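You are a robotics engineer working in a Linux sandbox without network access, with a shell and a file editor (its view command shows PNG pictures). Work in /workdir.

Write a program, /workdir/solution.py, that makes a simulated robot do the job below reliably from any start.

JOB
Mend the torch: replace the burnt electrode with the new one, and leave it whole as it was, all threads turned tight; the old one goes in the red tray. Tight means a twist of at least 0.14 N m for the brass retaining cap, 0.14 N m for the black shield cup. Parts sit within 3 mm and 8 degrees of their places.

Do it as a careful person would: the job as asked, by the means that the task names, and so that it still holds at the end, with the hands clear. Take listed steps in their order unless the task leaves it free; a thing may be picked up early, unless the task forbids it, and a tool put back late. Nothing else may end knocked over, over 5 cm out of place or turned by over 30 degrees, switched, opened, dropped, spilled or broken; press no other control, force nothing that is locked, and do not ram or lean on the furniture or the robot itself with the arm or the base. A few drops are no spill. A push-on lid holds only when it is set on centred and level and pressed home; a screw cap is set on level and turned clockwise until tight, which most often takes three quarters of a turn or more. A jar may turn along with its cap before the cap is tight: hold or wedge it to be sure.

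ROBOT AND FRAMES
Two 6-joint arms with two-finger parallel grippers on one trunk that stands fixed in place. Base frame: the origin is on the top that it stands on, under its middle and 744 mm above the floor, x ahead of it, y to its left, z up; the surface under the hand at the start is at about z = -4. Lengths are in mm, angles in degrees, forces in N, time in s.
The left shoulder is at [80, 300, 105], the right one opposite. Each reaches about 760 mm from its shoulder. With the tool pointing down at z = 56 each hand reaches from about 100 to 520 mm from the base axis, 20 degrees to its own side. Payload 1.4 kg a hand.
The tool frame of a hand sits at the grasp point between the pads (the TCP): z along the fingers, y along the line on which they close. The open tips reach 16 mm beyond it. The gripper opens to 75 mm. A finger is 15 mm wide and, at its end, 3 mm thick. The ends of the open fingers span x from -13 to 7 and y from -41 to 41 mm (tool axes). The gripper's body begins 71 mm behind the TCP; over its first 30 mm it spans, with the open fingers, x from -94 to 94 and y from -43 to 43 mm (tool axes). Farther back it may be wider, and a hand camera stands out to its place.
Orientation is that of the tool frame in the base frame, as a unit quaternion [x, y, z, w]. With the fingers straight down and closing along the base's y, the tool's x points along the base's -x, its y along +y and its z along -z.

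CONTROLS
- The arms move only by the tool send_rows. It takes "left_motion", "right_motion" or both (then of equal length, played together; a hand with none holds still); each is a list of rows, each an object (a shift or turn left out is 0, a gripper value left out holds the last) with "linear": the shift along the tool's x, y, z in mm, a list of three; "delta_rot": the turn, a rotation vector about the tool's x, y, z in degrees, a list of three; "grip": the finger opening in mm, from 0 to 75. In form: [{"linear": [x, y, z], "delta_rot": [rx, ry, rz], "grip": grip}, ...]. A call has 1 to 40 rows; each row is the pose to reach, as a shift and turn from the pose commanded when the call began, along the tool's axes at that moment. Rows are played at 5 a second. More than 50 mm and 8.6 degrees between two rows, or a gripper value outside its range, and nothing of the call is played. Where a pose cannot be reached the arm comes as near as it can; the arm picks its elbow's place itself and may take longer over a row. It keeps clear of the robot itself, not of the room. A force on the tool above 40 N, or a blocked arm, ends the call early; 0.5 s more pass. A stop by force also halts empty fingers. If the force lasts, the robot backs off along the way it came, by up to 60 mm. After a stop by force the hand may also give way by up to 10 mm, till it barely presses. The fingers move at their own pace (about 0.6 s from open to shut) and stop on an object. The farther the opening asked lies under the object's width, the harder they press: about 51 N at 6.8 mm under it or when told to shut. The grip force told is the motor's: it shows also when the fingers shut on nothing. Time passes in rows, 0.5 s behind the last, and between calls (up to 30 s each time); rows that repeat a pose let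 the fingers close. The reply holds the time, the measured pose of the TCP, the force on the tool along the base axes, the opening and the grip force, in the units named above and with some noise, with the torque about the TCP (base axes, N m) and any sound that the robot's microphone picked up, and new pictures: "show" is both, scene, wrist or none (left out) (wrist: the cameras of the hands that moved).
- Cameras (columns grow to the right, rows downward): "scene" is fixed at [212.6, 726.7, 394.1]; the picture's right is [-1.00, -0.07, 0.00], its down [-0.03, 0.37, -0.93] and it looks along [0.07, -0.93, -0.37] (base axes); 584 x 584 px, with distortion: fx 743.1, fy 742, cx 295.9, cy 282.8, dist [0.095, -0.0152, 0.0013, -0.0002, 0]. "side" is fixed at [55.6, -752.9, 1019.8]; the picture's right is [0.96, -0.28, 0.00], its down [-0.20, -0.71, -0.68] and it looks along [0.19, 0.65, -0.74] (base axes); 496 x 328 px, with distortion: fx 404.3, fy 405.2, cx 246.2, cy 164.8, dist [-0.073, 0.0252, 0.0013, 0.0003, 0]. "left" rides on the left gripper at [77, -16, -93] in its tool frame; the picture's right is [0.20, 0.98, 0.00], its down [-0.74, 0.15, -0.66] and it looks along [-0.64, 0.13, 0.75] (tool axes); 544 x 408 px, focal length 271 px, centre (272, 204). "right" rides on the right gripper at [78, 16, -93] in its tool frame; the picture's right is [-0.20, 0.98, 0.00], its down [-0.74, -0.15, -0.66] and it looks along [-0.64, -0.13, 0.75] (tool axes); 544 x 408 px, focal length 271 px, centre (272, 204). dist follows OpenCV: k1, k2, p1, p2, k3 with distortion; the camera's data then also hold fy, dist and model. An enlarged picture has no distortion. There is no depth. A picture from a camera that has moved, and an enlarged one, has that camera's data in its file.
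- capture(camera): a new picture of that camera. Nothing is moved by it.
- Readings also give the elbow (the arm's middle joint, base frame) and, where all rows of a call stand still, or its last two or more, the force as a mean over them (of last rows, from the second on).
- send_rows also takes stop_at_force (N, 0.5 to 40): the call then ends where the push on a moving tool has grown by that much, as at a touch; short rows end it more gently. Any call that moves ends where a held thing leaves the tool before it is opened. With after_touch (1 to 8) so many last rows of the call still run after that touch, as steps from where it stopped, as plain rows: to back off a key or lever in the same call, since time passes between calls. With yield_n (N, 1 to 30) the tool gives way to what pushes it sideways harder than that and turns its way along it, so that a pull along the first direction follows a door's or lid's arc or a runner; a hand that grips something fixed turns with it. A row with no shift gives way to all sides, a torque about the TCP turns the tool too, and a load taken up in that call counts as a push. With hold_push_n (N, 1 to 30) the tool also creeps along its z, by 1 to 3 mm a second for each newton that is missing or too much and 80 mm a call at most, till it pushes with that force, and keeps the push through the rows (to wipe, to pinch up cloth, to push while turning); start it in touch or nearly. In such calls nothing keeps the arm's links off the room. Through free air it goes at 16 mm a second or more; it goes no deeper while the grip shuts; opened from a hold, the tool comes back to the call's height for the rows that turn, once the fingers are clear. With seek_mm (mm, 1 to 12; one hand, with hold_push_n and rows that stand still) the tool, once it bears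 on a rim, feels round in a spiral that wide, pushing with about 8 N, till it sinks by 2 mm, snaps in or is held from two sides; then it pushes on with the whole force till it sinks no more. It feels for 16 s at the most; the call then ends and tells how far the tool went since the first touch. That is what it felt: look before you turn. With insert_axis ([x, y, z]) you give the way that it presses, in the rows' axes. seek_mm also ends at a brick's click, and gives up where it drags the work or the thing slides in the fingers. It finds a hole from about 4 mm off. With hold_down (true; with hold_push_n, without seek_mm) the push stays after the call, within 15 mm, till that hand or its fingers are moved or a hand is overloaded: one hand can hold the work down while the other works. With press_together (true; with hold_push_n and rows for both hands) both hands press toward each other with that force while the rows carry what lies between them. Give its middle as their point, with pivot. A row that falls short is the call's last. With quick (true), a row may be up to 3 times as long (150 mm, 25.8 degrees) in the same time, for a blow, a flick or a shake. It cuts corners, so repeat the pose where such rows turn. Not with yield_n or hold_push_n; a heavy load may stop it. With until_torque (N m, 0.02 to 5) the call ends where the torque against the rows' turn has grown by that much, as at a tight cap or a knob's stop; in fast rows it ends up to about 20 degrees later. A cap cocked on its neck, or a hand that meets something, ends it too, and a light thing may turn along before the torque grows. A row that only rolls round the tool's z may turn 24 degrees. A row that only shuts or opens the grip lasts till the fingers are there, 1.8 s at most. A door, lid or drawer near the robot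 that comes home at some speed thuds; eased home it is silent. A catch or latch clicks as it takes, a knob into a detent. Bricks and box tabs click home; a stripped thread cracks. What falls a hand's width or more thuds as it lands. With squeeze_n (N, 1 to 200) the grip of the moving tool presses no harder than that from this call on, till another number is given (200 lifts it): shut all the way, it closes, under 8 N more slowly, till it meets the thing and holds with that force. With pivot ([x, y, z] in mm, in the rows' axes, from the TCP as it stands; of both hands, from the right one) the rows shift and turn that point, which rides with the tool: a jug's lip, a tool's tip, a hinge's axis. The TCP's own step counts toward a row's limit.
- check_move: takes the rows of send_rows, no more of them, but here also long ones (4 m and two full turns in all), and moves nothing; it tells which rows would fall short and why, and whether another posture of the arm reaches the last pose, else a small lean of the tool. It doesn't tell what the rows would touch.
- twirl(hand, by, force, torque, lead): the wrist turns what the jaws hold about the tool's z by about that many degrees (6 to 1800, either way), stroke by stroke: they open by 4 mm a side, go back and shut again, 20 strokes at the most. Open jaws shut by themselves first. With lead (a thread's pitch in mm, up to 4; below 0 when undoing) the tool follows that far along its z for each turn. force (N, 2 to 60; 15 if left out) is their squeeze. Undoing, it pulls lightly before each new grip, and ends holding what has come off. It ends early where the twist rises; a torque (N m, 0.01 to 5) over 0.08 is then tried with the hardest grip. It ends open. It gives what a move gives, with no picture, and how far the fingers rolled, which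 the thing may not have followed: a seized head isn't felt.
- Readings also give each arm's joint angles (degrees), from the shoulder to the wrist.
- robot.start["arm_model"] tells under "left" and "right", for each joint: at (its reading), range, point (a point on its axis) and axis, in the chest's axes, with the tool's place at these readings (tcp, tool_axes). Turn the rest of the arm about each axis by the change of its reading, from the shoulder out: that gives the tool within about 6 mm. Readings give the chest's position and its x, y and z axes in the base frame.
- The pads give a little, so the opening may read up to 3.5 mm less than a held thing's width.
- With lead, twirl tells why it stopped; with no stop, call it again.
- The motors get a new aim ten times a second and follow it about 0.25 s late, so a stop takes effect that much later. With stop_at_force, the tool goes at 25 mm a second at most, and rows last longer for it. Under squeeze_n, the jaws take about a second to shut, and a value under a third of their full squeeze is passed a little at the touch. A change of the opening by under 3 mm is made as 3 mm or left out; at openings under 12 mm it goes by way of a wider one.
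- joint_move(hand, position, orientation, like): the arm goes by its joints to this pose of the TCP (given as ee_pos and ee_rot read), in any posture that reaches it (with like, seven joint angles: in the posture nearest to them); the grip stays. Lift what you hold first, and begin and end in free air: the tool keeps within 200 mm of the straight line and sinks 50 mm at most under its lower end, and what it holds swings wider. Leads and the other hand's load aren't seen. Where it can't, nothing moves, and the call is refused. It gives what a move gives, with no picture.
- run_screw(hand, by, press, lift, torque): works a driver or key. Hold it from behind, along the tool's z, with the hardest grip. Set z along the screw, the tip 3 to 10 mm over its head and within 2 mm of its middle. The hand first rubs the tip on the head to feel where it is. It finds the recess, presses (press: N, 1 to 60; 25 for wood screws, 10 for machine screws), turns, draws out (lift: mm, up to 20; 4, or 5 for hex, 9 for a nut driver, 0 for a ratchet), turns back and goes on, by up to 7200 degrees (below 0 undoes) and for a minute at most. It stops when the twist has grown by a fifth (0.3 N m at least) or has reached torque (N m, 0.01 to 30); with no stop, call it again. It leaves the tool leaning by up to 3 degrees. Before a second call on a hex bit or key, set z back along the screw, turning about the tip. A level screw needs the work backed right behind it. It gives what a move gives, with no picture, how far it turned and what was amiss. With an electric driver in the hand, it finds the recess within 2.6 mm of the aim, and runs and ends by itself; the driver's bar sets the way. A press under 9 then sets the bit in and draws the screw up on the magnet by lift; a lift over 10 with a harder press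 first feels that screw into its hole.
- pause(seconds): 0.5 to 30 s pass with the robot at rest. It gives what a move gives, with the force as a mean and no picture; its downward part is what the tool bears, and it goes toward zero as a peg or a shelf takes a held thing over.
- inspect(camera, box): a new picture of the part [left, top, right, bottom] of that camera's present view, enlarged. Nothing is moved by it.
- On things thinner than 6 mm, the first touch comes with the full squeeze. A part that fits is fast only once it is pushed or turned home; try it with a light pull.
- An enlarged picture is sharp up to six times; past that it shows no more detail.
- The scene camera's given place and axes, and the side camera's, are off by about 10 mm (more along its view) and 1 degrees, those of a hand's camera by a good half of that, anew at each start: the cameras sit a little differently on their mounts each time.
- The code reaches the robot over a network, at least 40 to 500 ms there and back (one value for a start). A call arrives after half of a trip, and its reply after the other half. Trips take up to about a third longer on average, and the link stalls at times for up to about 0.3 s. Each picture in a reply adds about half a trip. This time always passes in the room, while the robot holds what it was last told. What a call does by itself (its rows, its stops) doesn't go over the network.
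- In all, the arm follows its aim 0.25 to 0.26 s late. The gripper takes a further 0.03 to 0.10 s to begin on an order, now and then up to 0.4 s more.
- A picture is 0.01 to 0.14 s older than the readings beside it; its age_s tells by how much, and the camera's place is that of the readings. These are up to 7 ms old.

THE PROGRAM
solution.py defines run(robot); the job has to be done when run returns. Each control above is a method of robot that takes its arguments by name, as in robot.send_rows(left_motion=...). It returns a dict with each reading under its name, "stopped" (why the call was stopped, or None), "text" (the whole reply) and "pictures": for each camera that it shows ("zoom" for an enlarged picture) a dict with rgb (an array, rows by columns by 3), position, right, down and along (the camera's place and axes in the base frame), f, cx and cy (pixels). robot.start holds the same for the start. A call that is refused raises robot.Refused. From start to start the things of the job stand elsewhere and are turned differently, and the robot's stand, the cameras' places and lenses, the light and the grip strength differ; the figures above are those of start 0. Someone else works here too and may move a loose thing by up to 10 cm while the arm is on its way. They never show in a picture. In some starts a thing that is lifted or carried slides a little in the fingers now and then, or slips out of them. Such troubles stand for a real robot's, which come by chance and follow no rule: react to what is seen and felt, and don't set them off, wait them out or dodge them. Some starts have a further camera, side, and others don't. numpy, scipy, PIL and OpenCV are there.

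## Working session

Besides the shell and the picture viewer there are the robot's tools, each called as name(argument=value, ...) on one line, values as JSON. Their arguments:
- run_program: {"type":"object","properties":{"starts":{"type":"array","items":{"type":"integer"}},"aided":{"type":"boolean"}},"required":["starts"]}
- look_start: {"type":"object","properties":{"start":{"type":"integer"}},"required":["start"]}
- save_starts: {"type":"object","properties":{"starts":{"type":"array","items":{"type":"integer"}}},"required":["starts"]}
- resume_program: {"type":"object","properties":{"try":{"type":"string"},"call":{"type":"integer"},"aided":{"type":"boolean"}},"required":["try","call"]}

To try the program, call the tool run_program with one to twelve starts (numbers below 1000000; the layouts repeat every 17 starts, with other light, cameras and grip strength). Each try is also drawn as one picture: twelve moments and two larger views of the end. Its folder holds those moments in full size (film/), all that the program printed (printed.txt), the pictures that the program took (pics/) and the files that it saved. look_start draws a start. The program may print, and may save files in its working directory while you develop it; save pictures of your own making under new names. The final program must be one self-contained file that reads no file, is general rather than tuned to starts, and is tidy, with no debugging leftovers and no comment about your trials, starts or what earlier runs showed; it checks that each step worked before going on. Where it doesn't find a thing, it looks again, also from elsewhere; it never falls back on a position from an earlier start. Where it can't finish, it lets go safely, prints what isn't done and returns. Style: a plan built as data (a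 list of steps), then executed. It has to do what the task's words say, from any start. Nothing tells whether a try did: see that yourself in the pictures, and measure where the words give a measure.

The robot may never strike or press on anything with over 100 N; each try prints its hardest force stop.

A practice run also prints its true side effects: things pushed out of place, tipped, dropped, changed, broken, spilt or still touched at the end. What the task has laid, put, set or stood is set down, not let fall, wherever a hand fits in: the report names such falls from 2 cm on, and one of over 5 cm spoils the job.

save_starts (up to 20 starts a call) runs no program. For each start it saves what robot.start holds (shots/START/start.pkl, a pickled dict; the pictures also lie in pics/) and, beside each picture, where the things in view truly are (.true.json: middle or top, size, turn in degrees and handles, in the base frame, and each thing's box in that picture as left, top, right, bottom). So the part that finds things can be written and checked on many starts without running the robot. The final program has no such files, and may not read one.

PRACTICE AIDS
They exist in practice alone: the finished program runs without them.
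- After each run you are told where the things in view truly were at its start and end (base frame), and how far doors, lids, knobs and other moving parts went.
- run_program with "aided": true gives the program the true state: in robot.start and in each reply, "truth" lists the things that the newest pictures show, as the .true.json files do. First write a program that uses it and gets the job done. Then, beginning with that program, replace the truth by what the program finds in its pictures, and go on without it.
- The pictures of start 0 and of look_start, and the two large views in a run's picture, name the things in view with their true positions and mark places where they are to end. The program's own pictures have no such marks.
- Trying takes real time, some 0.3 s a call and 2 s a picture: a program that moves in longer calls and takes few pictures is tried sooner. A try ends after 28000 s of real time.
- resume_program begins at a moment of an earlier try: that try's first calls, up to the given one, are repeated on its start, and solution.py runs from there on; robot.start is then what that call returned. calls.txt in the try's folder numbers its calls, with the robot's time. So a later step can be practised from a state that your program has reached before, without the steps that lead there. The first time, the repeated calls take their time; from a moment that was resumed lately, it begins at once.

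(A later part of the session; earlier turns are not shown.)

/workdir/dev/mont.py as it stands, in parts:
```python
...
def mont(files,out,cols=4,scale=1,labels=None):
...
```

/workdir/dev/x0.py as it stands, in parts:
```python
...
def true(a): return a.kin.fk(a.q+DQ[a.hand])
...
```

```bash
cd /workdir && cat dev/x0.py && cat mk.sh && cat dev/a1.py dev/a2.py
```

```text
DQ={'right':np.array([-2.41,0.03,1.56,1.66,-0.51,5.21]),'left':np.array([0.96,0.04,0.96,-0.77,1.59,-0.95])}
O=np.array([242.4,-10.6,-7.9])
def setup(robot):
    global A
    A={}
    for h in ['left','right']:
        if 'arm_model' not in robot.start: robot.start['arm_model']=AM
        a=A[h]=Arm(robot,h)
        a.mount=pose(rotv({'left':[-34.37,-27.92,74.75],'right':[-29.55,-36.3,96.83]}[h]),{'left':[77.25-1,-16.2,-93.2+1],'right':[76.5+3,16.3+6,-93.3-4]}[h])
        d=O[:2]-a.kin.pt[0][:2];a.hd=np.degrees(np.arctan2(d[1],d[0]));a.u=np.r_[d/np.linalg.norm(d),0]
    return A['left'],A['right']
def motor(a,T):
    q,m=a.kin.ik(T,a.q);q=q-DQ[a.hand]
    if m<0 or q[3]>87.5: print('LIMIT',q)
    return a.kin.fk(q)
def true(a): return a.kin.fk(a.q+DQ[a.hand])
def at(a,p,pitch=0,roll=0,dh=0): return motor(a,pose(aim(a.hd+dh,pitch,roll),O+p))
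def rep(a,tag=''):
    T=true(a);print(tag,'t',a.r['clock'],'p',T[:3,3]-O,'rot',vec(T[:3,:3]@aim(a.hd,0).T),'F',a.F,'M',a.M,'w',a.w,a.gf,[l for l in a.r['text'].split('\n') if not l.startswith(('left','right','chest','clock'))])
def box(z0,z1,r=30,c=(0,0)): return O+np.array([[c[0]+x,c[1]+y,z] for x,y in((r,0),(-r,0),(0,r),(0,-r)) for z in(z0,z1)])
def run(robot):
    try: main(robot,*setup(robot))
    finally: dump(robot);print(' '*1500)
AM= {'left': {'at': [0.27, 24.92, 0.01, 72.74, 82.23, 89.89, 0.39], 'range': [[-148.0, 173.0], [-88.0, 118.0], [0.0, 0.0], [2.0, 175.0], [-88.0, 88.0], [2.0, 178.0], [-118.0, 118.0]], 'point': [[60.0, 300.0, -40.9], [80.0, 299.9, 0.0], [80.0, 299.9, 0.0], [191.2, 299.4, 239.5], [442.1, 298.2, 266.2], [481.7, 298.0, 192.3], [442.3, 298.2, 156.9]], 'axis': [[0.0, 0.0, -1.0], [0.0046, 1.0, 0.0], [0.0, 0.0, 0.0], [0.0046, 1.0, 0.0], [0.0046, 1.0, 0.0], [1.0, -0.0046, 0.0019], [-0.0019, 0.0019, 1.0]], 'slides': [False, False, False, False, False, False, False], 'tcp': [398.5, 297.8, 25.9], 'tool_axes': [[-1.0, -0.0022, -0.0019], [-0.0022, 1.0, -0.0019], [0.0019, -0.0019, -1.0]]}, 'right': {'at': [0.19, 24.81, 0.0, 72.93, 81.83, 89.75, -0.36], 'range': [[-148.0, 173.0], [-88.0, 118.0], [0.0, 0.0], [2.0, 175.0], [-88.0, 88.0], [2.0, 178.0], [-118.0, 118.0]], 'point': [[60.0, -300.0, -40.9], [80.0, -299.9, 0.0], [80.0, -299.9, 0.0], [190.8, -299.5, 239.7], [441.6, -298.7, 266.1], [481.7, -298.6, 192.4], [442.4, -298.6, 156.8]], 'axis': [[0.0, 0.0, 1.0], [-0.0033, 1.0, 0.0], [0.0, 0.0, 0.0], [-0.0033, 1.0, 0.0], [-0.0033, 1.0, 0.0], [-1.0, -0.0033, -0.0073], [0.0073, 0.0043, -1.0]], 'slides': [False, False, False, False, False, False, False], 'tcp': [399.4, -298.4, 25.5], 'tool_axes': [[-0.9999, -0.0096, -0.0073], [-0.0096, 0.9999, 0.0043], [0.0073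, 0.0043, -1.0]]}}
def tru(a,key):
    print('   TRUE',[(t['name'],list(np.round(np.array(t['centre'])-O).astype(int).tolist()),t['size'],t['yaw'],t['tilt']) for t in (a.r.get('truth') or []) if any(k in t['name'] for k in key.split()) and 'centre' in t])
def stroke(r,z,r0,r1,dz=0,c=(0,0),**kw):
    n=int(np.ceil(abs(r1-r0)/8))
    r.play([at(r,[c[0],c[1],z+dz*k/n],0,r0+(r1-r0)*k/n) for k in range(1,n+1)],**kw)
def unscrew(r,z,wopen,key,n=8):
    roll=0
    for i in range(n):
        stroke(r,z,roll,100);r.play([r.cmd],grip=0,squeeze_n=30)
        stroke(r,z,100,-100,.8);z+=.8;roll=-100;print('Mz',r.M[2])
        r.go(at(r,[0,0,z+7],0,roll),step=3);rep(r,'pull');tru(r,key)
        free=true(r)[2,3]-O[2]>z+4.5
        r.go(at(r,[0,0,z],0,roll),step=3)
        r.play([r.cmd],grip=wopen)
        if free:break
    stroke(r,z,roll,0)
    return z

def carry(r,l,z,zfoot,lift,P,key,wopen,sq=20,pitch=20):
    P=np.array(P)
    r.go(at(r,[0,0,z],pitch),step=10);r.play([r.cmd],grip=0,squeeze_n=sq);rep(r,'shut');snap(l,box(60,135),'grip',pad=5)
    for d in [10,lift]:
        r.go(at(r,[0,0,z+d],pitch),step=5);rep(r,'lift');tru(r,key)
    snap(r,box(60,z+lift+15,20),'lifted',pad=5)
    r.go(at(r,P+[0,0,z+lift],pitch));r.go(at(r,P+[0,0,z-zfoot+12],pitch))
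    r.go(at(r,P+[0,0,z-zfoot-2],pitch),step=3);rep(r,'down')
    r.play([r.cmd],grip=wopen);snap(r,box(0,40,22,P),'parked',pad=5);r.read(r.robot.pause(seconds=.5));tru(r,key)
    r.go(at(r,P+[0,0,170],20));r.go(at(r,[0,0,150],20),grip=60)
    snap(l,box(55,130,22),'rest',pad=5);snap(r,box(55,130,22),'rest',pad=5);r.read(r.robot.pause(seconds=.5));tru(r,'retain nozzle ring burnt')
cat dev/kin.py dev/arm0.py dev/rec0.py dev/x0.py $1 > solution.py
import sys;sys.path.insert(0,'dev')
from kin import *
from scipy import ndimage as ni
def camT(p): return pose(Rot.from_matrix(np.c_[p['right'],p['down'],p['along']]).as_matrix(),p['position'])
def feats(p):
    im=p['rgb'].astype(float); r,g,b=im.transpose(2,0,1)
    blue=(b>g*1.1)&(b>r*1.5)&(b>50)
    l,n=ni.label(blue); k=np.argmax(np.bincount(l.ravel())[1:])+1; m=l==k
    holes=ni.binary_fill_holes(m)&~m; holes=ni.binary_opening(holes,iterations=2)
    l,n=ni.label(holes); S=[]
    for i in range(1,n+1):
        y,x=np.nonzero(l==i)
        if 100<len(x)<2500 and im[y,x].mean()>110: S.append([x.mean(),y.mean()])
    cop=(r>g*1.25)&(r>b*1.9)&(r>110)|((r>220)&(r>b*1.25))
    holes=ni.binary_opening(ni.binary_fill_holes(cop)&~cop,iterations=2); l,n=ni.label(holes);H=[]
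    for i in range(1,n+1):
        y,x=np.nonzero(l==i); ring=ni.binary_dilation(l==i,iterations=3)&~(l==i); c=im[ring].mean(0)
        if len(x)>60 and c[0]>c[1]*1.7 and c[0]<c[1]*3.5 and im[y,x].mean()<70: H.append([x.mean(),y.mean()])
    y,x=np.nonzero(m)
    return np.array(S)+.5,np.array(H)+.5,np.array([x.mean(),y.mean()])
def proj(p,C,X):
    P=(X-C[:3,3])@C[:3,:3]; return P[:,:2]/P[:,2:]*p['f']+[p['cx'],p['cy']]
def model(o,a,b,h): return np.array([[a,b,h],[a,-b,h],[-a,-b,h],[-a,b,h],[0,0,130]])@rotv([0,0,o[3]]).T+o[:3]
def grav(k,q):
    T=np.eye(4);A=[];P=[]
    for a,p,d in zip(k.ax,k.pt,q-k.q0):
        A.append(T[:3,:3]@a);P.append(T[:3,:3]@p+T[:3,3]);R=rotv(a*d);T=T@pose(R,p-R@p)
    T=T@k.T0
    ms=[(1,1.4,(P[1]+P[2])/2),(2,1.0,(P[2]+P[3])/2),(3,.45,P[4]),(4,.4,P[5]),(5,.7,T[:3,:3]@[-40,0,-90]+T[:3,3])]
    return np.array([sum(A[j]@np.cross(c-P[j],[0,0,-9.81*m])/1000 for l,m,c in ms if l>=j) for j in range(6)])
if __name__=='__main__':
  for run in sys.argv[1:]:
    D=pickle.load(open(run+'/log.pkl','rb'));st=D['start']
    t=[t for t in st['truth'] if t['name']=='black shield cup'][0];o0=np.r_[t['centre'],t['yaw']]-[0,0,96,0]
    for h in ['left','right']:
        k=Kin(st['arm_model'][h],np.array(st['chest position']));obs=[]
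        for e in D['log']:
            if e['hand']!=h or e['tag']!='cal':continue
            p=e['p'];S,H,c=feats(p);C=camT(p)
            uv=proj(p,C,model(o0,37,25,10));uv+=c-proj(p,C,o0[None,:3])[0]
            ids=[int(np.argmin(np.linalg.norm(uv[:4]-s,axis=1))) for s in S];pts=list(S)
            if len(set(ids))<len(ids) or len(ids)<2: continue
            if len(H)==1: ids.append(4);pts.append(H[0])
            q,_=k.ik(e['T'],e['q'])
            obs.append((p,ids,np.array(pts),q,inv(k.fk(q))@C,grav(k,q),np.sign(k.ik(e['cmd'],q)[0]-q)))
        def res(x,mode,full=False):
            out=[]
            for p,ids,pts,q,M,g,sg in obs:
                dq=x[7:13]+(x[19:25]*g if mode>=1 else 0)+(x[25:31]*(q-qm)/50 if mode>=2 else 0)
                C=k.fk(q+dq)@M@pose(rotv(x[13:16]),x[16:19])
                X=model(x[:4],*x[4:7])[ids]
                out.append(((proj(p,C,X)-pts)/p['f']*np.linalg.norm(X-C[:3,3],axis=1)[:,None]).ravel())
            if full: return out
            return np.r_[np.concatenate(out),(x[:4]-o0)/.5*.3,x[7:13]*.1,x[13:16]*.5,x[16:19]*.06,x[19:25]*.3,x[25:31]*.3]
        qm=np.mean([o[3] for o in obs],0)
        for mode in [0,1,2]:
            s=least_squares(res,np.r_[o0,37,25,10,np.zeros(24)],args=(mode,),loss='soft_l1');x=s.x
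            r=np.concatenate(res(x,mode,True))
            print(run,h,len(obs),mode,'rms %.2f med %.2f'%(r.std(),np.median(abs(r))),'o',x[:4]-o0,'abh',x[4:7],'\n   dq',x[7:13],'mount',x[13:19],'flex',x[19:25],'scale',x[25:31])
        print(np.array([r.reshape(-1,2).mean(0) for r in res(x,mode,True)]).T)
import sys;sys.path.insert(0,'dev')
from a1 import *
def blueness(rgb):
    im=cv2.GaussianBlur(rgb.astype(np.float32),(0,0),.7); r,g,b=im.transpose(2,0,1)
    return np.clip(((b-np.maximum(r,g))/(b+g+10)+.04)/.14,0,1)
DIM=dict(A=50,B=35,H=8,Rb=23,Zc=32,Rs=4.5,Zs=11,a=40,b=24,Rk=23.3,Zk=62,Z0=0,A2=50,B2=35,Ru=17,Zu=118)
def contour(eye,d):
    P=[];N=[];G=[]
    def add(p,n,g): P.append(p);N.append(np.broadcast_to(n,p.shape));G.append(np.full(len(p),g))
    s=np.linspace(-.9,.9,20)[:,None]
    for ax in (0,1):
        for sg in (1,-1):
            n=np.eye(3)[ax]*sg;t=np.eye(3)[1-ax]
            near=eye@n>(49,33)[ax]
            h=(d['A'],d['B']) if near else (d['A2'],d['B2'])
            add(n*h[ax]+s*t*h[1-ax]+[0,0,d['Z0'] if near else d['H']],t,0)
    a0=np.arctan2(eye[1],eye[0]);da=np.arccos(min(1,d['Rb']/np.hypot(*eye[:2])))
    for sg in (1,-1):
        a=a0+sg*da; add(np.array([np.cos(a),np.sin(a),0])*d['Rb']+np.linspace(36,60,12)[:,None]*[0,0,1],[0,0,1],1)
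    def arc(c,r,z,a,g): add(np.c_[c[0]+r*np.cos(a),c[1]+r*np.sin(a),z+0*a],np.c_[-np.sin(a),np.cos(a),0*a],g)
    arc((0,0),d['Rb'],d['Zc'],a0+np.linspace(-.9,.9,20)*da,0)
    arc((0,0),d['Rk'],d['Zk'],a0+np.linspace(-.9,.9,20)*da,1)
    arc((0,0),d['Ru'],d['Zu'],a0+np.linspace(-1.1,1.1,20)*da,1)
    for x in (1,-1):
        for y in (1,-1):
            c=np.array([x*d['a'],y*d['b']]);a=np.arctan2(*(eye[:2]-c)[::-1]);u=np.linspace(-1.3,1.3,5)
            arc(c,d['Rs'],8,a+u,0);arc(c,d['Rs'],d['Zs'],a+np.pi+u,0)
    return np.vstack(P),np.vstack(N),np.concatenate(G)
def visible(P,eye):
    u=eye-P;u/=np.linalg.norm(u,axis=1)[:,None];X=P[:,None]+u[:,None]*np.arange(3,160,3)[:,None]
    r=np.interp(X[...,2],[0,33,33.1,62,107,130,130.1],[29,29,22.5,22.5,24,5,0])
    return ~(np.hypot(X[...,0],X[...,1])<r-.3).any(1)
def fitpose(p,C,d):
    B=blueness(p['rgb']);im=cv2.GaussianBlur(p['rgb'].astype(np.float32),(0,0),.7)
    for rng in [25,15,8,5,4,4]:
        P,Tn,G=contour(C[:3,3],d);ok=visible(P,C[:3,3])
        uv=proj(p,C,P);t=proj(p,C,P+Tn*.1)-uv;n=t[:,::-1]*[1,-1]/np.linalg.norm(t,axis=1)[:,None]
        s=np.arange(-rng-1,rng+1.01,.25);X=(uv[:,None]+n[:,None]*s[:,None]-.5).astype(np.float32)
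        ok&=((uv>rng)&(uv<np.array([544,408])-rng)).all(1)
        if rng>5: L=cv2.remap(B,X[...,0],X[...,1],1)[...,None]*100;ok&=G==0
        else:
            L=cv2.remap(im,X[...,0],X[...,1],2);L[G==0]=(cv2.remap(B,X[...,0],X[...,1],1)[...,None]*100)[G==0]
        g=ni.gaussian_filter1d(np.linalg.norm(L[:,8:]-L[:,:-8],axis=2),2,axis=1);off=s[4:-4][g.argmax(1)];ok&=(g.max(1)>15)&(abs(off)<rng)
        m=uv+n*off[:,None]
        def f(x): return ((proj(p,pose(rotv(x[:3]),x[3:])@C,P[ok])-m[ok])*n[ok]).sum(1)
        sol=least_squares(lambda x:np.r_[f(x),x[:3]*rng/10],np.zeros(6),loss='cauchy',f_scale=rng/6);C=pose(rotv(sol.x[:3]),sol.x[3:])@C
    r=f(sol.x);ok[ok]=abs(r)<2
    return C,(ok,m,n),r
if __name__=='__main__':
    V=[]
    for run in sys.argv[1:]:
        D=pickle.load(open(run+'/log.pkl','rb'));st=D['start']
        t=[t for t in st['truth'] if t['name']=='black shield cup'][0];O=pose(rotv([0,0,t['yaw']]),np.array(t['centre'])-[0,0,96])
        for e in D['log']:
            if e['tag']!='cal':continue
            p=e['p'];C=inv(O)@camT(p);S,H,c=feats(p)
            u=proj(p,C,np.array([[0,0,0.]]))[0];a=np.r_[(u-[p['cx'],p['cy']])/p['f'],1];b=np.r_[(c-[p['cx'],p['cy']])/p['f'],1]
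            C[:3,:3]=C[:3,:3]@Rot.align_vectors([a],[b])[0].as_matrix()
            V.append(dict(e=e,p=p,C=C,run=run,O=O,st=st))
    d=dict(DIM)
    for it in range(6):
        for v in V: v['C'],v['m'],v['r']=fitpose(v['p'],v['C'],d)
        good=[v for v in V if (abs(v['r'])<1.5).sum()>80];print(len(good),len(V),np.median([np.median(abs(v['r'])) for v in V]))
        keys=[k for k in d if k not in('a','H')]
        Hs=np.eye(len(keys))*.01;bs=np.zeros(len(keys))
        for v in good:
            ok,m,n=v['m']
            def f(x):
                dd=dict(d);dd.update({k:d[k]+y for k,y in zip(keys,x[6:])})
                return ((proj(v['p'],pose(rotv(x[:3]),x[3:6])@v['C'],contour(v['C'][:3,3],dd)[0][ok])-m[ok])*n[ok]).sum(1)
            r=f(np.zeros(6+len(keys)));Jm=np.array([(f(e*1e-3)-r)/1e-3 for e in np.eye(6+len(keys))]).T
            w=1/(1+r**2)**.5;Jm*=w[:,None];r=r*w
            Q=np.linalg.qr(Jm[:,:6])[0];Jd=Jm[:,6:]-Q@(Q.T@Jm[:,6:]);Hs+=Jd.T@Jd;bs+=Jd.T@r;v['info']=Jm[:,:6].T@Jm[:,:6]
        for k,y in zip(keys,-np.linalg.solve(Hs,bs)): d[k]+=y
        print({k:round(float(x),2) for k,x in d.items()})
    pickle.dump(good,open('dev/poses.pkl','wb'))
    from mont import mont
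    ims=[]
    for v in good[::15][:4]:
        im=v['p']['rgb'].copy()
        for u in proj(v['p'],v['C'],contour(v['C'][:3,3],d)[0])[v['m'][0]]: cv2.circle(im,tuple(int(x) for x in u),1,(255,255,0),-1)
        ims.append(im)
    mont(ims,'v/a.png',2)
```

```bash
cd /workdir && cat dev/a3.py dev/a4.py dev/a5.py; cat dev/show.py mont.py
```

```text
import sys;sys.path.insert(0,'dev')
from a1 import *
V=pickle.load(open('dev/poses.pkl','rb'))
for run in sorted({v['run'] for v in V}):
    L=pickle.load(open(run+'/log.pkl','rb'))['log']
    for h in ['left','right']:
        vs=[v for v in V if v['run']==run and v['e']['hand']==h];st=vs[0]['st'];O=vs[0]['O']
        k=Kin(st['arm_model'][h],np.array(st['chest position']))
        Ms=[inv(v['e']['T'])@camT(v['p']) for v in vs];M=pose(Rot.from_matrix([m[:3,:3] for m in Ms]).mean().as_matrix(),np.mean([m[:3,3] for m in Ms],0))
        print('mount scatter',np.std([m[:3,3] for m in Ms],0),np.std([vec(m[:3,:3]@M[:3,:3].T) for m in Ms],0))
        for v in vs:
            v['q']=k.ik(camT(v['p'])@inv(M),v['e']['q'])[0];v['g']=grav(k,v['q'])
            i=[i for i,e in enumerate(L) if (e['q']==v['e']['q']).all()][0];v['d']=np.clip(L[i]['q']-L[i-1]['q'],-1,1)*(L[i-1]['hand']==h)
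        def res(x,mode,full=False):
            out=[]
            for v in vs:
                C=k.fk(v['q']+x[4:10]+x[16:22]*v['g']+(mode&1)*x[22:28]*v['d']+(mode>>1&1)*x[28:34]*np.tanh(v['g']*50))@M@pose(rotv(x[10:13]),x[13:16])
                W=C@inv(v['C']);Oo=pose(rotv([0,0,x[3]])@O[:3,:3],O[:3,3]+x[:3])
                out.append(np.r_[vec(W[:3,:3]@Oo[:3,:3].T)@C[:3,:3],((W-Oo)@[0,0,50,1])[:3]@C[:3,:3]])
            if full: return np.array(out)
            return np.r_[np.ravel(np.array(out)*[2,2,3,1,1,.5]),x[:4]/.3*.3,x[4:10]*.1,x[10:13]*.5,x[13:16]*.06,x[16:]*.3]
        for mode in (0,1,2,3):
            s=least_squares(res,np.zeros(34),args=(mode,),loss='soft_l1',f_scale=.3);x=s.x;r=res(x,mode,True)
            print(run[-3:],h,len(vs),mode,'rms',r.std(0),'flex',x[16:22],'dir',x[22:28],'gs',x[28:34])
import sys;sys.path.insert(0,'dev')
from a1 import *
V=pickle.load(open('dev/poses.pkl','rb'))
for run in sorted({v['run'] for v in V}):
    L=pickle.load(open(run+'/log.pkl','rb'))['log']
    for h in ['left','right']:
        vs=[v for v in V if v['run']==run and v['e']['hand']==h];st=vs[0]['st'];O=vs[0]['O']
        k=Kin(st['arm_model'][h],np.array(st['chest position']))
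        Ms=[inv(v['e']['T'])@camT(v['p']) for v in vs];M=pose(Rot.from_matrix([m[:3,:3] for m in Ms]).mean().as_matrix(),np.mean([m[:3,3] for m in Ms],0))
        #,np.std([m[:3,3] for m in Ms],0),np.std([vec(m[:3,:3]@M[:3,:3].T) for m in Ms],0))
        for v in vs:
            v['q']=k.ik(camT(v['p'])@inv(M),v['e']['q'])[0];v['g']=grav(k,v['q'])
            i=[i for i,e in enumerate(L) if (e['q']==v['e']['q']).all()][0];v['d']=np.clip(L[i]['q']-L[i-1]['q'],-1,1)*(L[i-1]['hand']==h)
        def res(x,mode,full=False):
            out=[]
            for v in vs:
                C=k.fk(v['q']+x[4:10]+x[16:22]*v['g']+x[22:28]*v['d'])@M@pose(rotv(x[10:13]),x[13:16])
                Cv=v['C'].copy();Cv[:3,3]*=1+x[30]/100*(mode>=1)
                W=C@inv(Cv);Oo=pose(rotv([x[28]*(mode>=2),x[29]*(mode>=2),x[3]])@O[:3,:3],O[:3,3]+x[:3])
                out.append(np.r_[vec(W[:3,:3]@Oo[:3,:3].T)@C[:3,:3],((W-Oo)@[0,0,50,1])[:3]@C[:3,:3]])
            if full: return np.array(out)
            return np.r_[np.ravel(np.array(out)*[2,2,3,1,1,.5]),x[:4]*[.03,.03,.03,1],x[4:10]*.1,x[10:13]*.5,x[13:16]*.06,x[16:]*.3]
        for mode in (0,1,2):
            s=least_squares(res,np.zeros(34),args=(mode,),loss='soft_l1',f_scale=.3);x=s.x;r=res(x,mode,True)
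            print(run[-3:],h,len(vs),mode,'%.1f'%s.cost,'rms',r.std(0),'o',x[:4],'dq',x[4:10],'tilt,scale',x[28:31],'\n     mount',x[10:16],'flex',x[16:22])
import sys;sys.path.insert(0,'dev')
from a1 import *
from mont import mont
def apexes(p,M,w):
    im=cv2.GaussianBlur(p['rgb'].astype(np.float32),(0,0),.6); r,g,b=im.transpose(2,0,1)
    m=(g<r*1.03)&(r<g*1.35)&(im.max(2)<125)&(b>g*.62)
    m=ni.binary_opening(m);l,n=ni.label(m);out=[]
    for sg in (-1,1):
        u,u2=proj(p,M,np.array([[0,sg*(w/2+1),16],[0,sg*(w/2+5),-14]]))
        d=(u-u2)/np.linalg.norm(u-u2)
        big=np.isin(l,[i for i in np.unique(l[-1]) if i])
        y,x=np.nonzero(big);P=np.c_[x,y]+.5;P=P[np.linalg.norm(P-u,axis=1)<p['f']*.13]
        if len(P)==0: return None
        s=P@d;a=P[s>s.max()-p['f']/135*1.0].mean(0);a+=d*(s.max()+.3-a@d)
        if np.linalg.norm(a-u)>p['f']*.12: return None
        out.append(a)
    return np.array(out)
if __name__=='__main__':
  for run in ['runs/004_start10','runs/004_start3']:
    L=pickle.load(open(run+'/log.pkl','rb'))['log']
    for h in ['left','right']:
        es=[e for e in L if e['tag']=='fing' and e['hand']==h and e['w']>10]
        M=inv(es[0]['T'])@camT(es[0]['p']);ob=[(e,apexes(e['p'],M,e['w'])) for e in es];ob=[o for o in ob if o[1] is not None]
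        def f(x): return np.r_[np.ravel([proj(e['p'],pose(rotv(x[3:])@M[:3,:3],M[:3,3]),np.array([[0,-e['w']/2-1.3,0],[0,e['w']/2+1.3,0]])+x[:3])-a for e,a in ob]),x[3:]]
        s=least_squares(f,[0,0,16,0,0,0]);print(run,h,len(ob),s.x,s.fun[:-3])
  R=[]
  for s in range(17):
    st=pickle.load(open(f'shots/{s}/start.pkl','rb'))
    for h in ['left','right']:
        p=st['pictures'][h];M=inv(pose(Rot.from_quat(st[h+'_ee_rot']).as_matrix(),st[h+'_ee_pos']))@camT(p);a=apexes(p,M,75)
        if a is None: print(s,h,M[:3,3]);continue
        x=least_squares(lambda x:np.ravel(proj(p,M,np.array([[0,-38.8,0],[0,38.8,0]])+x)-a),[0,0,16]);print(s,h,M[:3,3],x.x,'%.1f'%x.cost)
        if x.cost<4:R.append(x.x)
  print(np.median(R,0),np.std(R,0),len(R))
import sys,pickle,glob
from mont import mont
run=sorted(glob.glob('runs/'+sys.argv[1]+'*'))[-1]
L=pickle.load(open(run+'/log.pkl','rb'))['log']
ids=[int(x) for x in sys.argv[4:]] or range(len(L))
mont([L[i]['p']['rgb'][::-1,::-1] for i in ids],'v/a.png',int(sys.argv[2]),float(sys.argv[3]),[f"{i} {L[i]['tag']}" for i in ids])
import sys
from PIL import Image, ImageDraw
def mont(files,out,cols=4,scale=1,labels=None):
    ims=[Image.open(f).convert('RGB') if isinstance(f,str) else Image.fromarray(f) for f in files]
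    w=int(max(i.width for i in ims)*scale);h=int(max(i.height for i in ims)*scale)
    rows=(len(ims)+cols-1)//cols
    M=Image.new('RGB',(w*cols,h*rows))
    for k,i in enumerate(ims):
        i=i.resize((int(i.width*scale),int(i.height*scale)),Image.LANCZOS)
        l=labels[k] if labels else (files[k][-40:] if isinstance(files[k],str) else str(k))
        ImageDraw.Draw(i).text((2,2),l,fill=(255,255,0))
        M.paste(i,((k%cols)*w,(k//cols)*h))
    M.save(out)
if __name__=='__main__':
    mont(sys.argv[4:],sys.argv[1],int(sys.argv[2]),float(sys.argv[3]))
```

```bash
cd /workdir && python3 mont.py v/a.png 2 1 start0/pics/000_scene.png start0/pics/000_side.png start0/pics/000_left.png start0/pics/000_right.png; ls runs/007_start10 runs/007_start10/pics | head -40; python3 - <<'E'
import pickle
for r in range(4,11):
    import glob
    for run in glob.glob(f'/workdir/runs/{r:03d}*'):
        L=pickle.load(open(run+'/log.pkl','rb'))['log']
        print(run,[(i,e['hand'][0],e['tag']) for i,e in enumerate(L) if e['tag'] not in('cal','fing')])
E
```

```text
runs/007_start10:
calls.txt
film
film.png
log.pkl
pics
printed.txt
solution.py

runs/007_start10/pics:
138_zoom.json
138_zoom.png
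142_zoom.json
142_zoom.png
149_zoom.json
149_zoom.png
154_zoom.json
154_zoom.png
156_zoom.json
156_zoom.png
162_zoom.json
162_zoom.png
166_zoom.json
166_zoom.png
173_zoom.json
173_zoom.png
178_zoom.json
178_zoom.png
180_zoom.json
180_zoom.png
/workdir/runs/004_start3 []
/workdir/runs/004_start10 []
/workdir/runs/005_start10 [(0, 'l', 'finger'), (1, 'l', 'open'), (2, 'r', 'open'), (3, 'l', 'tw'), (4, 'l', 'tw'), (5, 'l', 'tw'), (6, 'l', 'tw')]
/workdir/runs/006_start10 [(0, 'l', 'regrip'), (1, 'l', 'lifted'), (2, 'r', 'lifted'), (3, 'r', 'parked'), (4, 'l', 'cap'), (5, 'r', 'cap')]
/workdir/runs/007_start10 [(0, 'l', 'grip'), (1, 'r', 'lifted'), (2, 'r', 'parked'), (3, 'l', 'rest'), (4, 'r', 'rest'), (5, 'l', 'grip'), (6, 'r', 'lifted'), (7, 'r', 'parked'), (8, 'l', 'rest'), (9, 'r', 'rest')]
/workdir/runs/008_start10 [(0, 'r', 'parked'), (1, 'l', 'grip'), (2, 'r', 'lifted'), (3, 'r', 'parked'), (4, 'l', 'rest'), (5, 'r', 'rest'), (6, 'l', 'grip'), (7, 'r', 'lifted'), (8, 'r', 'parked'), (9, 'l', 'rest'), (10, 'r', 'rest'), (11, 'l', 'out'), (12, 'r', 'out'), (13, 'r', 'hole')]
/workdir/runs/009_start10 [(0, 'r', 'out'), (1, 'r', 'hole'), (2, 'r', 'out'), (3, 'r', 'new')]
/workdir/runs/010_start10 [(0, 'l', ''), (1, 'l', ''), (2, 'l', ''), (3, 'l', ''), (4, 'l', ''), (5, 'l', ''), (6, 'l', ''), (7, 'l', ''), (8, 'l', ''), (9, 'l', '')]
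```

View /workdir/v/a.png

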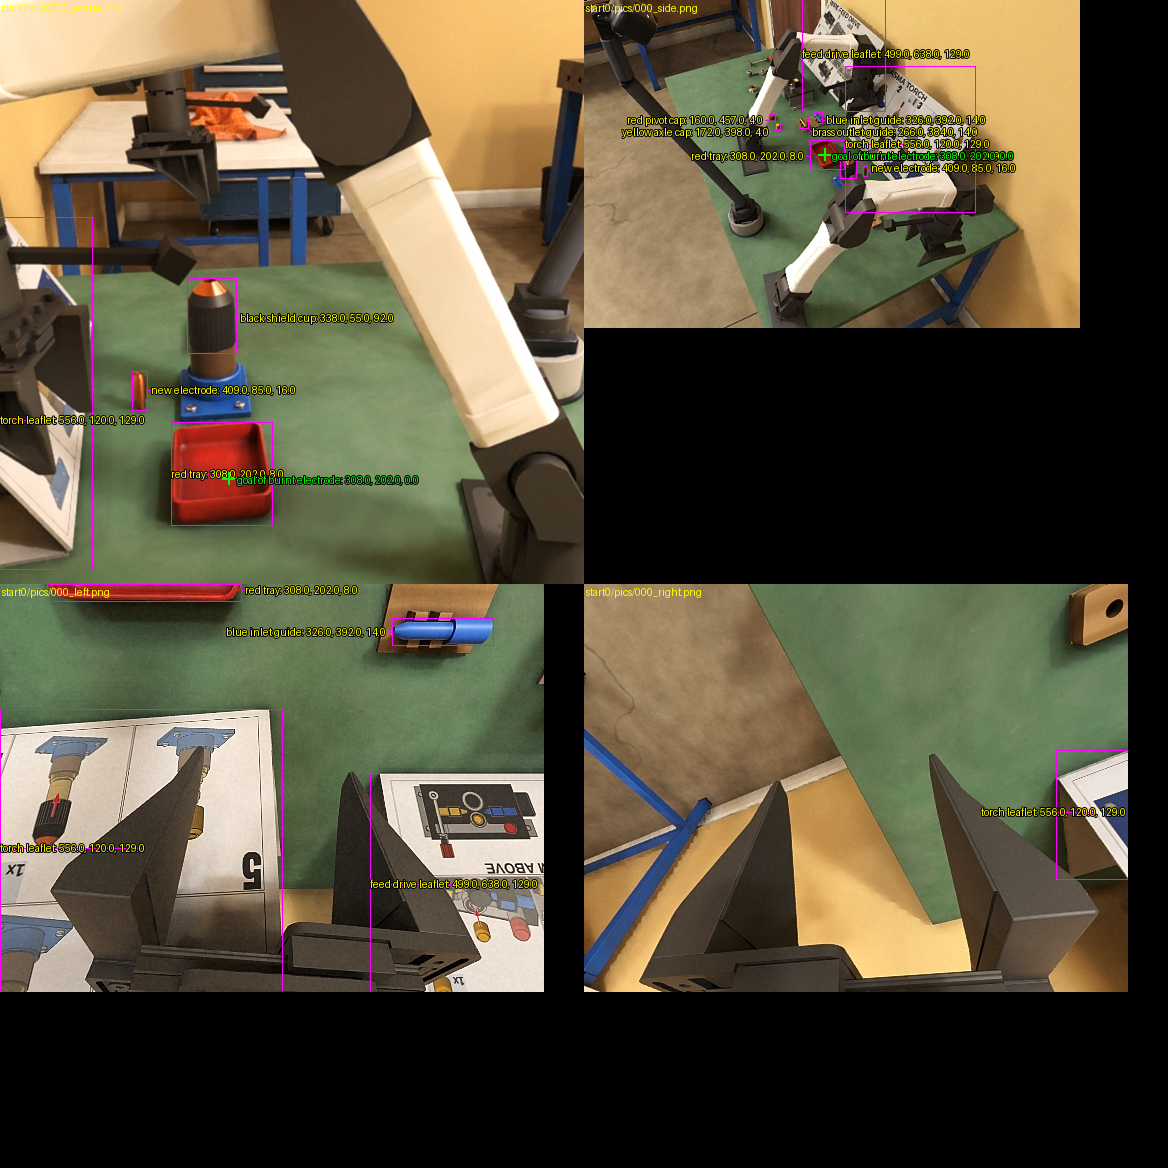

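```bash
cd /workdir && python3 - <<'E'
import pickle,glob
from mont import mont
ims=[];lab=[]
for r in (5,6,7,8,9):
    run=glob.glob(f'/workdir/runs/{r:03d}*')[0]
    L=pickle.load(open(run+'/log.pkl','rb'))['log']
    for i,e in enumerate(L):
        if e['hand']=='right': ims.append(e['p']['rgb'][::-1,::-1]);lab.append(f"{r}.{i} {e['tag']} f{e['p']['f']:.0f}")
print(len(ims))
mont(ims[:20],'v/a.png',5,.65,lab)
E
```

```text
23
```

View /workdir/v/a.png

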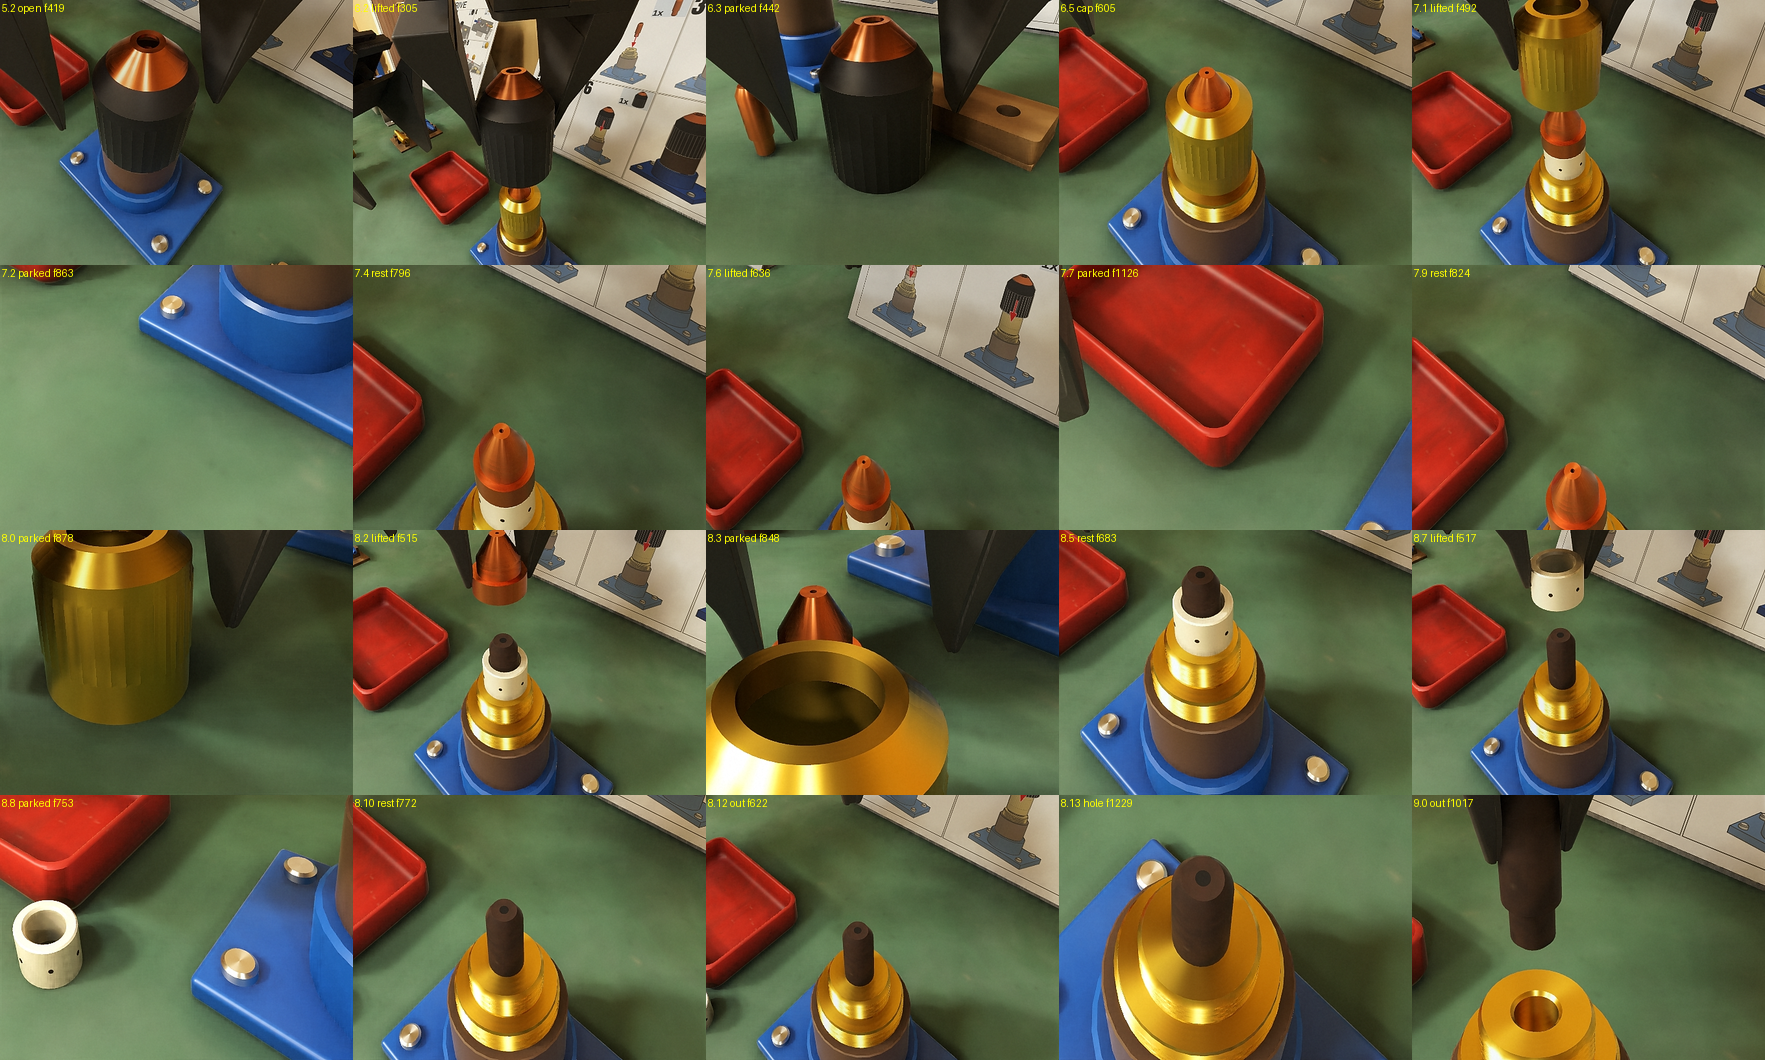

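```bash
cd /workdir && python3 - <<'E'
import pickle,glob,json,numpy as np
for s in range(17):
    T={}
    for f in glob.glob(f'shots/{s}/pics/*.true.json'):
        d=json.load(open(f))
        for t in (d if isinstance(d,list) else d.get('things',[])): T[t['name']]=t
    st=pickle.load(open(f'shots/{s}/start.pkl','rb'))
    def g(n): 
        t=T.get(n); return None if t is None else (t.get('centre') or t.get('middle'),t.get('yaw'))
    print(s,'cup',g('black shield cup'),'el',g('new electrode'),'tray',g('red tray'),'leaf',g('torch leaflet'),list(st['pictures']))
print(T)
E
```

```text
0 cup ([338.0, 55.0, 92.0], -79.0) el ([409.0, 85.0, 16.0], -2.0) tray ([308.0, 202.0, 8.0], -79.0) leaf ([556.0, 120.0, 129.0], -74.0) ['scene', 'right', 'left', 'side']
1 cup ([347.0, -43.0, 89.0], -89.0) el ([290.0, -190.0, 13.0], -6.0) tray ([344.0, 107.0, 5.0], -89.0) leaf ([589.0, -94.0, 125.0], -83.0) ['scene', 'right', 'left', 'side']
2 cup ([261.0, -30.0, 89.0], -102.0) el ([141.0, -178.0, 13.0], 21.0) tray ([292.0, 116.0, 5.0], -102.0) leaf ([517.0, -2.0, 125.0], -104.0) ['scene', 'right', 'left', 'side']
3 cup ([241.0, -51.0, 96.0], -103.0) el ([149.0, -149.0, 20.0], 161.0) tray ([276.0, 95.0, 12.0], -103.0) leaf ([506.0, -16.0, 132.0], -108.0) ['scene', 'right', 'left', 'side']
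4 cup ([282.0, -13.0, 89.0], -96.0) el ([296.0, -177.0, 13.0], -150.0) tray ([297.0, 136.0, 5.0], -96.0) leaf ([484.0, -97.0, 125.0], -93.0) ['scene', 'right', 'left', 'side']
5 cup ([226.0, 40.0, 92.0], -89.0) el ([280.0, -43.0, 16.0], -109.0) tray ([223.0, 190.0, 8.0], -89.0) leaf ([465.0, 74.0, 128.0], -81.0) ['scene', 'right', 'left', 'side']
6 cup ([184.0, -22.0, 89.0], -96.0) el ([83.0, -119.0, 13.0], -75.0) tray ([199.0, 127.0, 5.0], -96.0) leaf ([429.0, -160.0, 126.0], -101.0) ['scene', 'right', 'left', 'side']
7 cup ([293.0, -80.0, 89.0], -90.0) el ([225.0, 7.0, 13.0], -27.0) tray ([292.0, 70.0, 5.0], -90.0) leaf ([457.0, -161.0, 125.0], -89.0) ['scene', 'right', 'left', 'side']
8 cup ([264.0, -9.0, 87.0], -93.0) el ([282.0, -175.0, 11.0], -135.0) tray ([272.0, 140.0, 3.0], -93.0) leaf ([493.0, -30.0, 123.0], -103.0) ['scene', 'right', 'left', 'side']
9 cup ([269.0, 8.0, 87.0], -82.0) el ([175.0, -117.0, 11.0], -71.0) tray ([247.0, 157.0, 3.0], -82.0) leaf ([482.0, -50.0, 123.0], -83.0) ['scene', 'right', 'left', 'side']
10 cup ([243.0, -10.0, 88.0], -86.0) el ([160.0, -95.0, 12.0], -61.0) tray ([234.0, 139.0, 4.0], -86.0) leaf ([516.0, -31.0, 125.0], -86.0) ['scene', 'right', 'left', 'side']
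11 cup ([348.0, 45.0, 87.0], -78.0) el ([264.0, -73.0, 10.0], 117.0) tray ([426.0, 86.0, 2.0], 108.0) leaf ([598.0, 72.0, 123.0], -80.0) ['scene', 'right', 'left', 'side']
12 cup ([314.0, -30.0, 89.0], -78.0) el ([424.0, -98.0, 13.0], -86.0) tray ([283.0, 117.0, 5.0], -78.0) leaf ([570.0, -80.0, 126.0], -84.0) ['scene', 'right', 'left', 'side']
13 cup ([275.0, -42.0, 91.0], -87.0) el ([165.0, -18.0, 15.0], 56.0) tray ([268.0, 108.0, 7.0], -87.0) leaf ([513.0, -69.0, 127.0], -83.0) ['scene', 'right', 'left', 'side']
14 cup ([241.0, -86.0, 91.0], -94.0) el ([108.0, -45.0, 15.0], 85.0) tray ([251.0, 63.0, 7.0], -94.0) leaf ([457.0, -86.0, 128.0], -90.0) ['scene', 'right', 'left', 'side']
15 cup ([165.0, -38.0, 87.0], -101.0) el ([98.0, -53.0, 11.0], 37.0) tray ([194.0, 109.0, 3.0], -101.0) leaf ([391.0, -109.0, 124.0], -86.0) ['scene', 'right', 'left', 'side']
16 cup ([296.0, -118.0, 89.0], -105.0) el ([227.0, -193.0, 13.0], -11.0) tray ([335.0, 27.0, 5.0], -105.0) leaf ([462.0, -286.0, 126.0], -115.0) ['scene', 'right', 'left', 'side']
{'new electrode': {'name': 'new electrode', 'centre': [227.0, -193.0, 13.0], 'size': [13.0, 13.0, 40.0], 'yaw': -11.0, 'tilt': 0, 'foot_top_z': [-7.0, 33.0]}, 'black shield cup': {'name': 'black shield cup', 'centre': [296.0, -118.0, 89.0], 'size': [48.0, 48.0, 68.0], 'yaw': -105.0, 'tilt': 0, 'foot_top_z': [55.0, 123.0]}, 'red tray': {'name': 'red tray', 'centre': [335.0, 27.0, 5.0], 'size': [110.0, 80.0, 24.0], 'yaw': -105.0, 'tilt': 0, 'foot_top_z': [-7.0, 17.0]}, 'brass outlet guide': {'name': 'brass outlet guide', 'centre': [379.0, 209.0, 11.0], 'size': [15.0, 15.0, 60.0], 'yaw': -15.0, 'tilt': 90, 'foot_top_z': [4.0, 19.0], 'box': [115, 12, 205, 68]}, 'red pivot cap': {'name': 'red pivot cap', 'centre': [316.0, 322.0, 1.0], 'size': [22.0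, 22.0, 16.0], 'yaw': 75.0, 'tilt': 0, 'foot_top_z': [-7.0, 9.0]}, 'torch leaflet': {'name': 'torch leaflet', 'centre': [462.0, -286.0, 126.0], 'size': [420.0, 193.0, 265.0], 'yaw': -115.0, 'tilt': 0, 'foot_top_z': [-7.0, 258.0]}, 'blue inlet guide': {'name': 'blue inlet guide', 'centre': [436.0, 190.0, 11.0], 'size': [15.0, 15.0, 60.0], 'yaw': 165.0, 'tilt': 90, 'foot_top_z': [4.0, 19.0], 'box': [105, 97, 182, 138]}, 'yellow axle cap': {'name': 'yellow axle cap', 'centre': [300.0, 264.0, 1.0], 'size': [18.0, 18.0, 16.0], 'yaw': 75.0, 'tilt': 0, 'foot_top_z': [-7.0, 9.0]}, 'pressure roller': {'name': 'pressure roller', 'centre': [333.0, 385.0, -1.0], 'size': [30.0, 30.0, 12.0], 'yaw': -105.0, 'tilt': 0, 'foot_top_z': [-7.0, 5.0], 'box': [391, 0, 442, 49]}, 'black roll knob': {'name': 'black roll knob', 'centre': [351.0, 452.0, 5.0], 'size': [30.0, 30.0, 24.0], 'yaw': 75.0, 'tilt': 0, 'foot_top_z': [-7.0, 17.0], 'box': [462, 50, 518, 97]}, 'square-bored drive roll': {'name': 'square-bored drive roll', 'centre': [370.0, 525.0, -1.0], 'size': [40.0, 40.0, 12.0], 'yaw': -105.0, 'tilt': 0, 'foot_top_z': [-7.0, 5.0], 'box': [509, 86, 544, 135]}, 'feed drive leaflet': {'name': 'feed drive leaflet', 'centre': [700.0, 333.0, 126.0], 'size': [420.0, 193.0, 265.0], 'yaw': -105.0, 'tilt': 0, 'foot_top_z': [-7.0, 258.0], 'box': [33, 202, 339, 408]}, 'pressure arm': {'name': 'pressure arm', 'centre': [474.0, 592.0, 13.0], 'size': [149.0, 37.0, 39.0], 'yaw': -15.0, 'tilt': 0, 'foot_top_z': [-7.0, 32.0], 'box': [458, 184, 544, 272]}, 'orange-knobbed tensioner': {'name': 'orange-knobbed tensioner', 'centre': [515.0, 667.0, 3.0], 'size': [20.0, 125.0, 20.0], 'yaw': -105.0, 'tilt': 0, 'foot_top_z': [-7.0, 13.0], 'box': [493, 241, 544, 277]}}
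```

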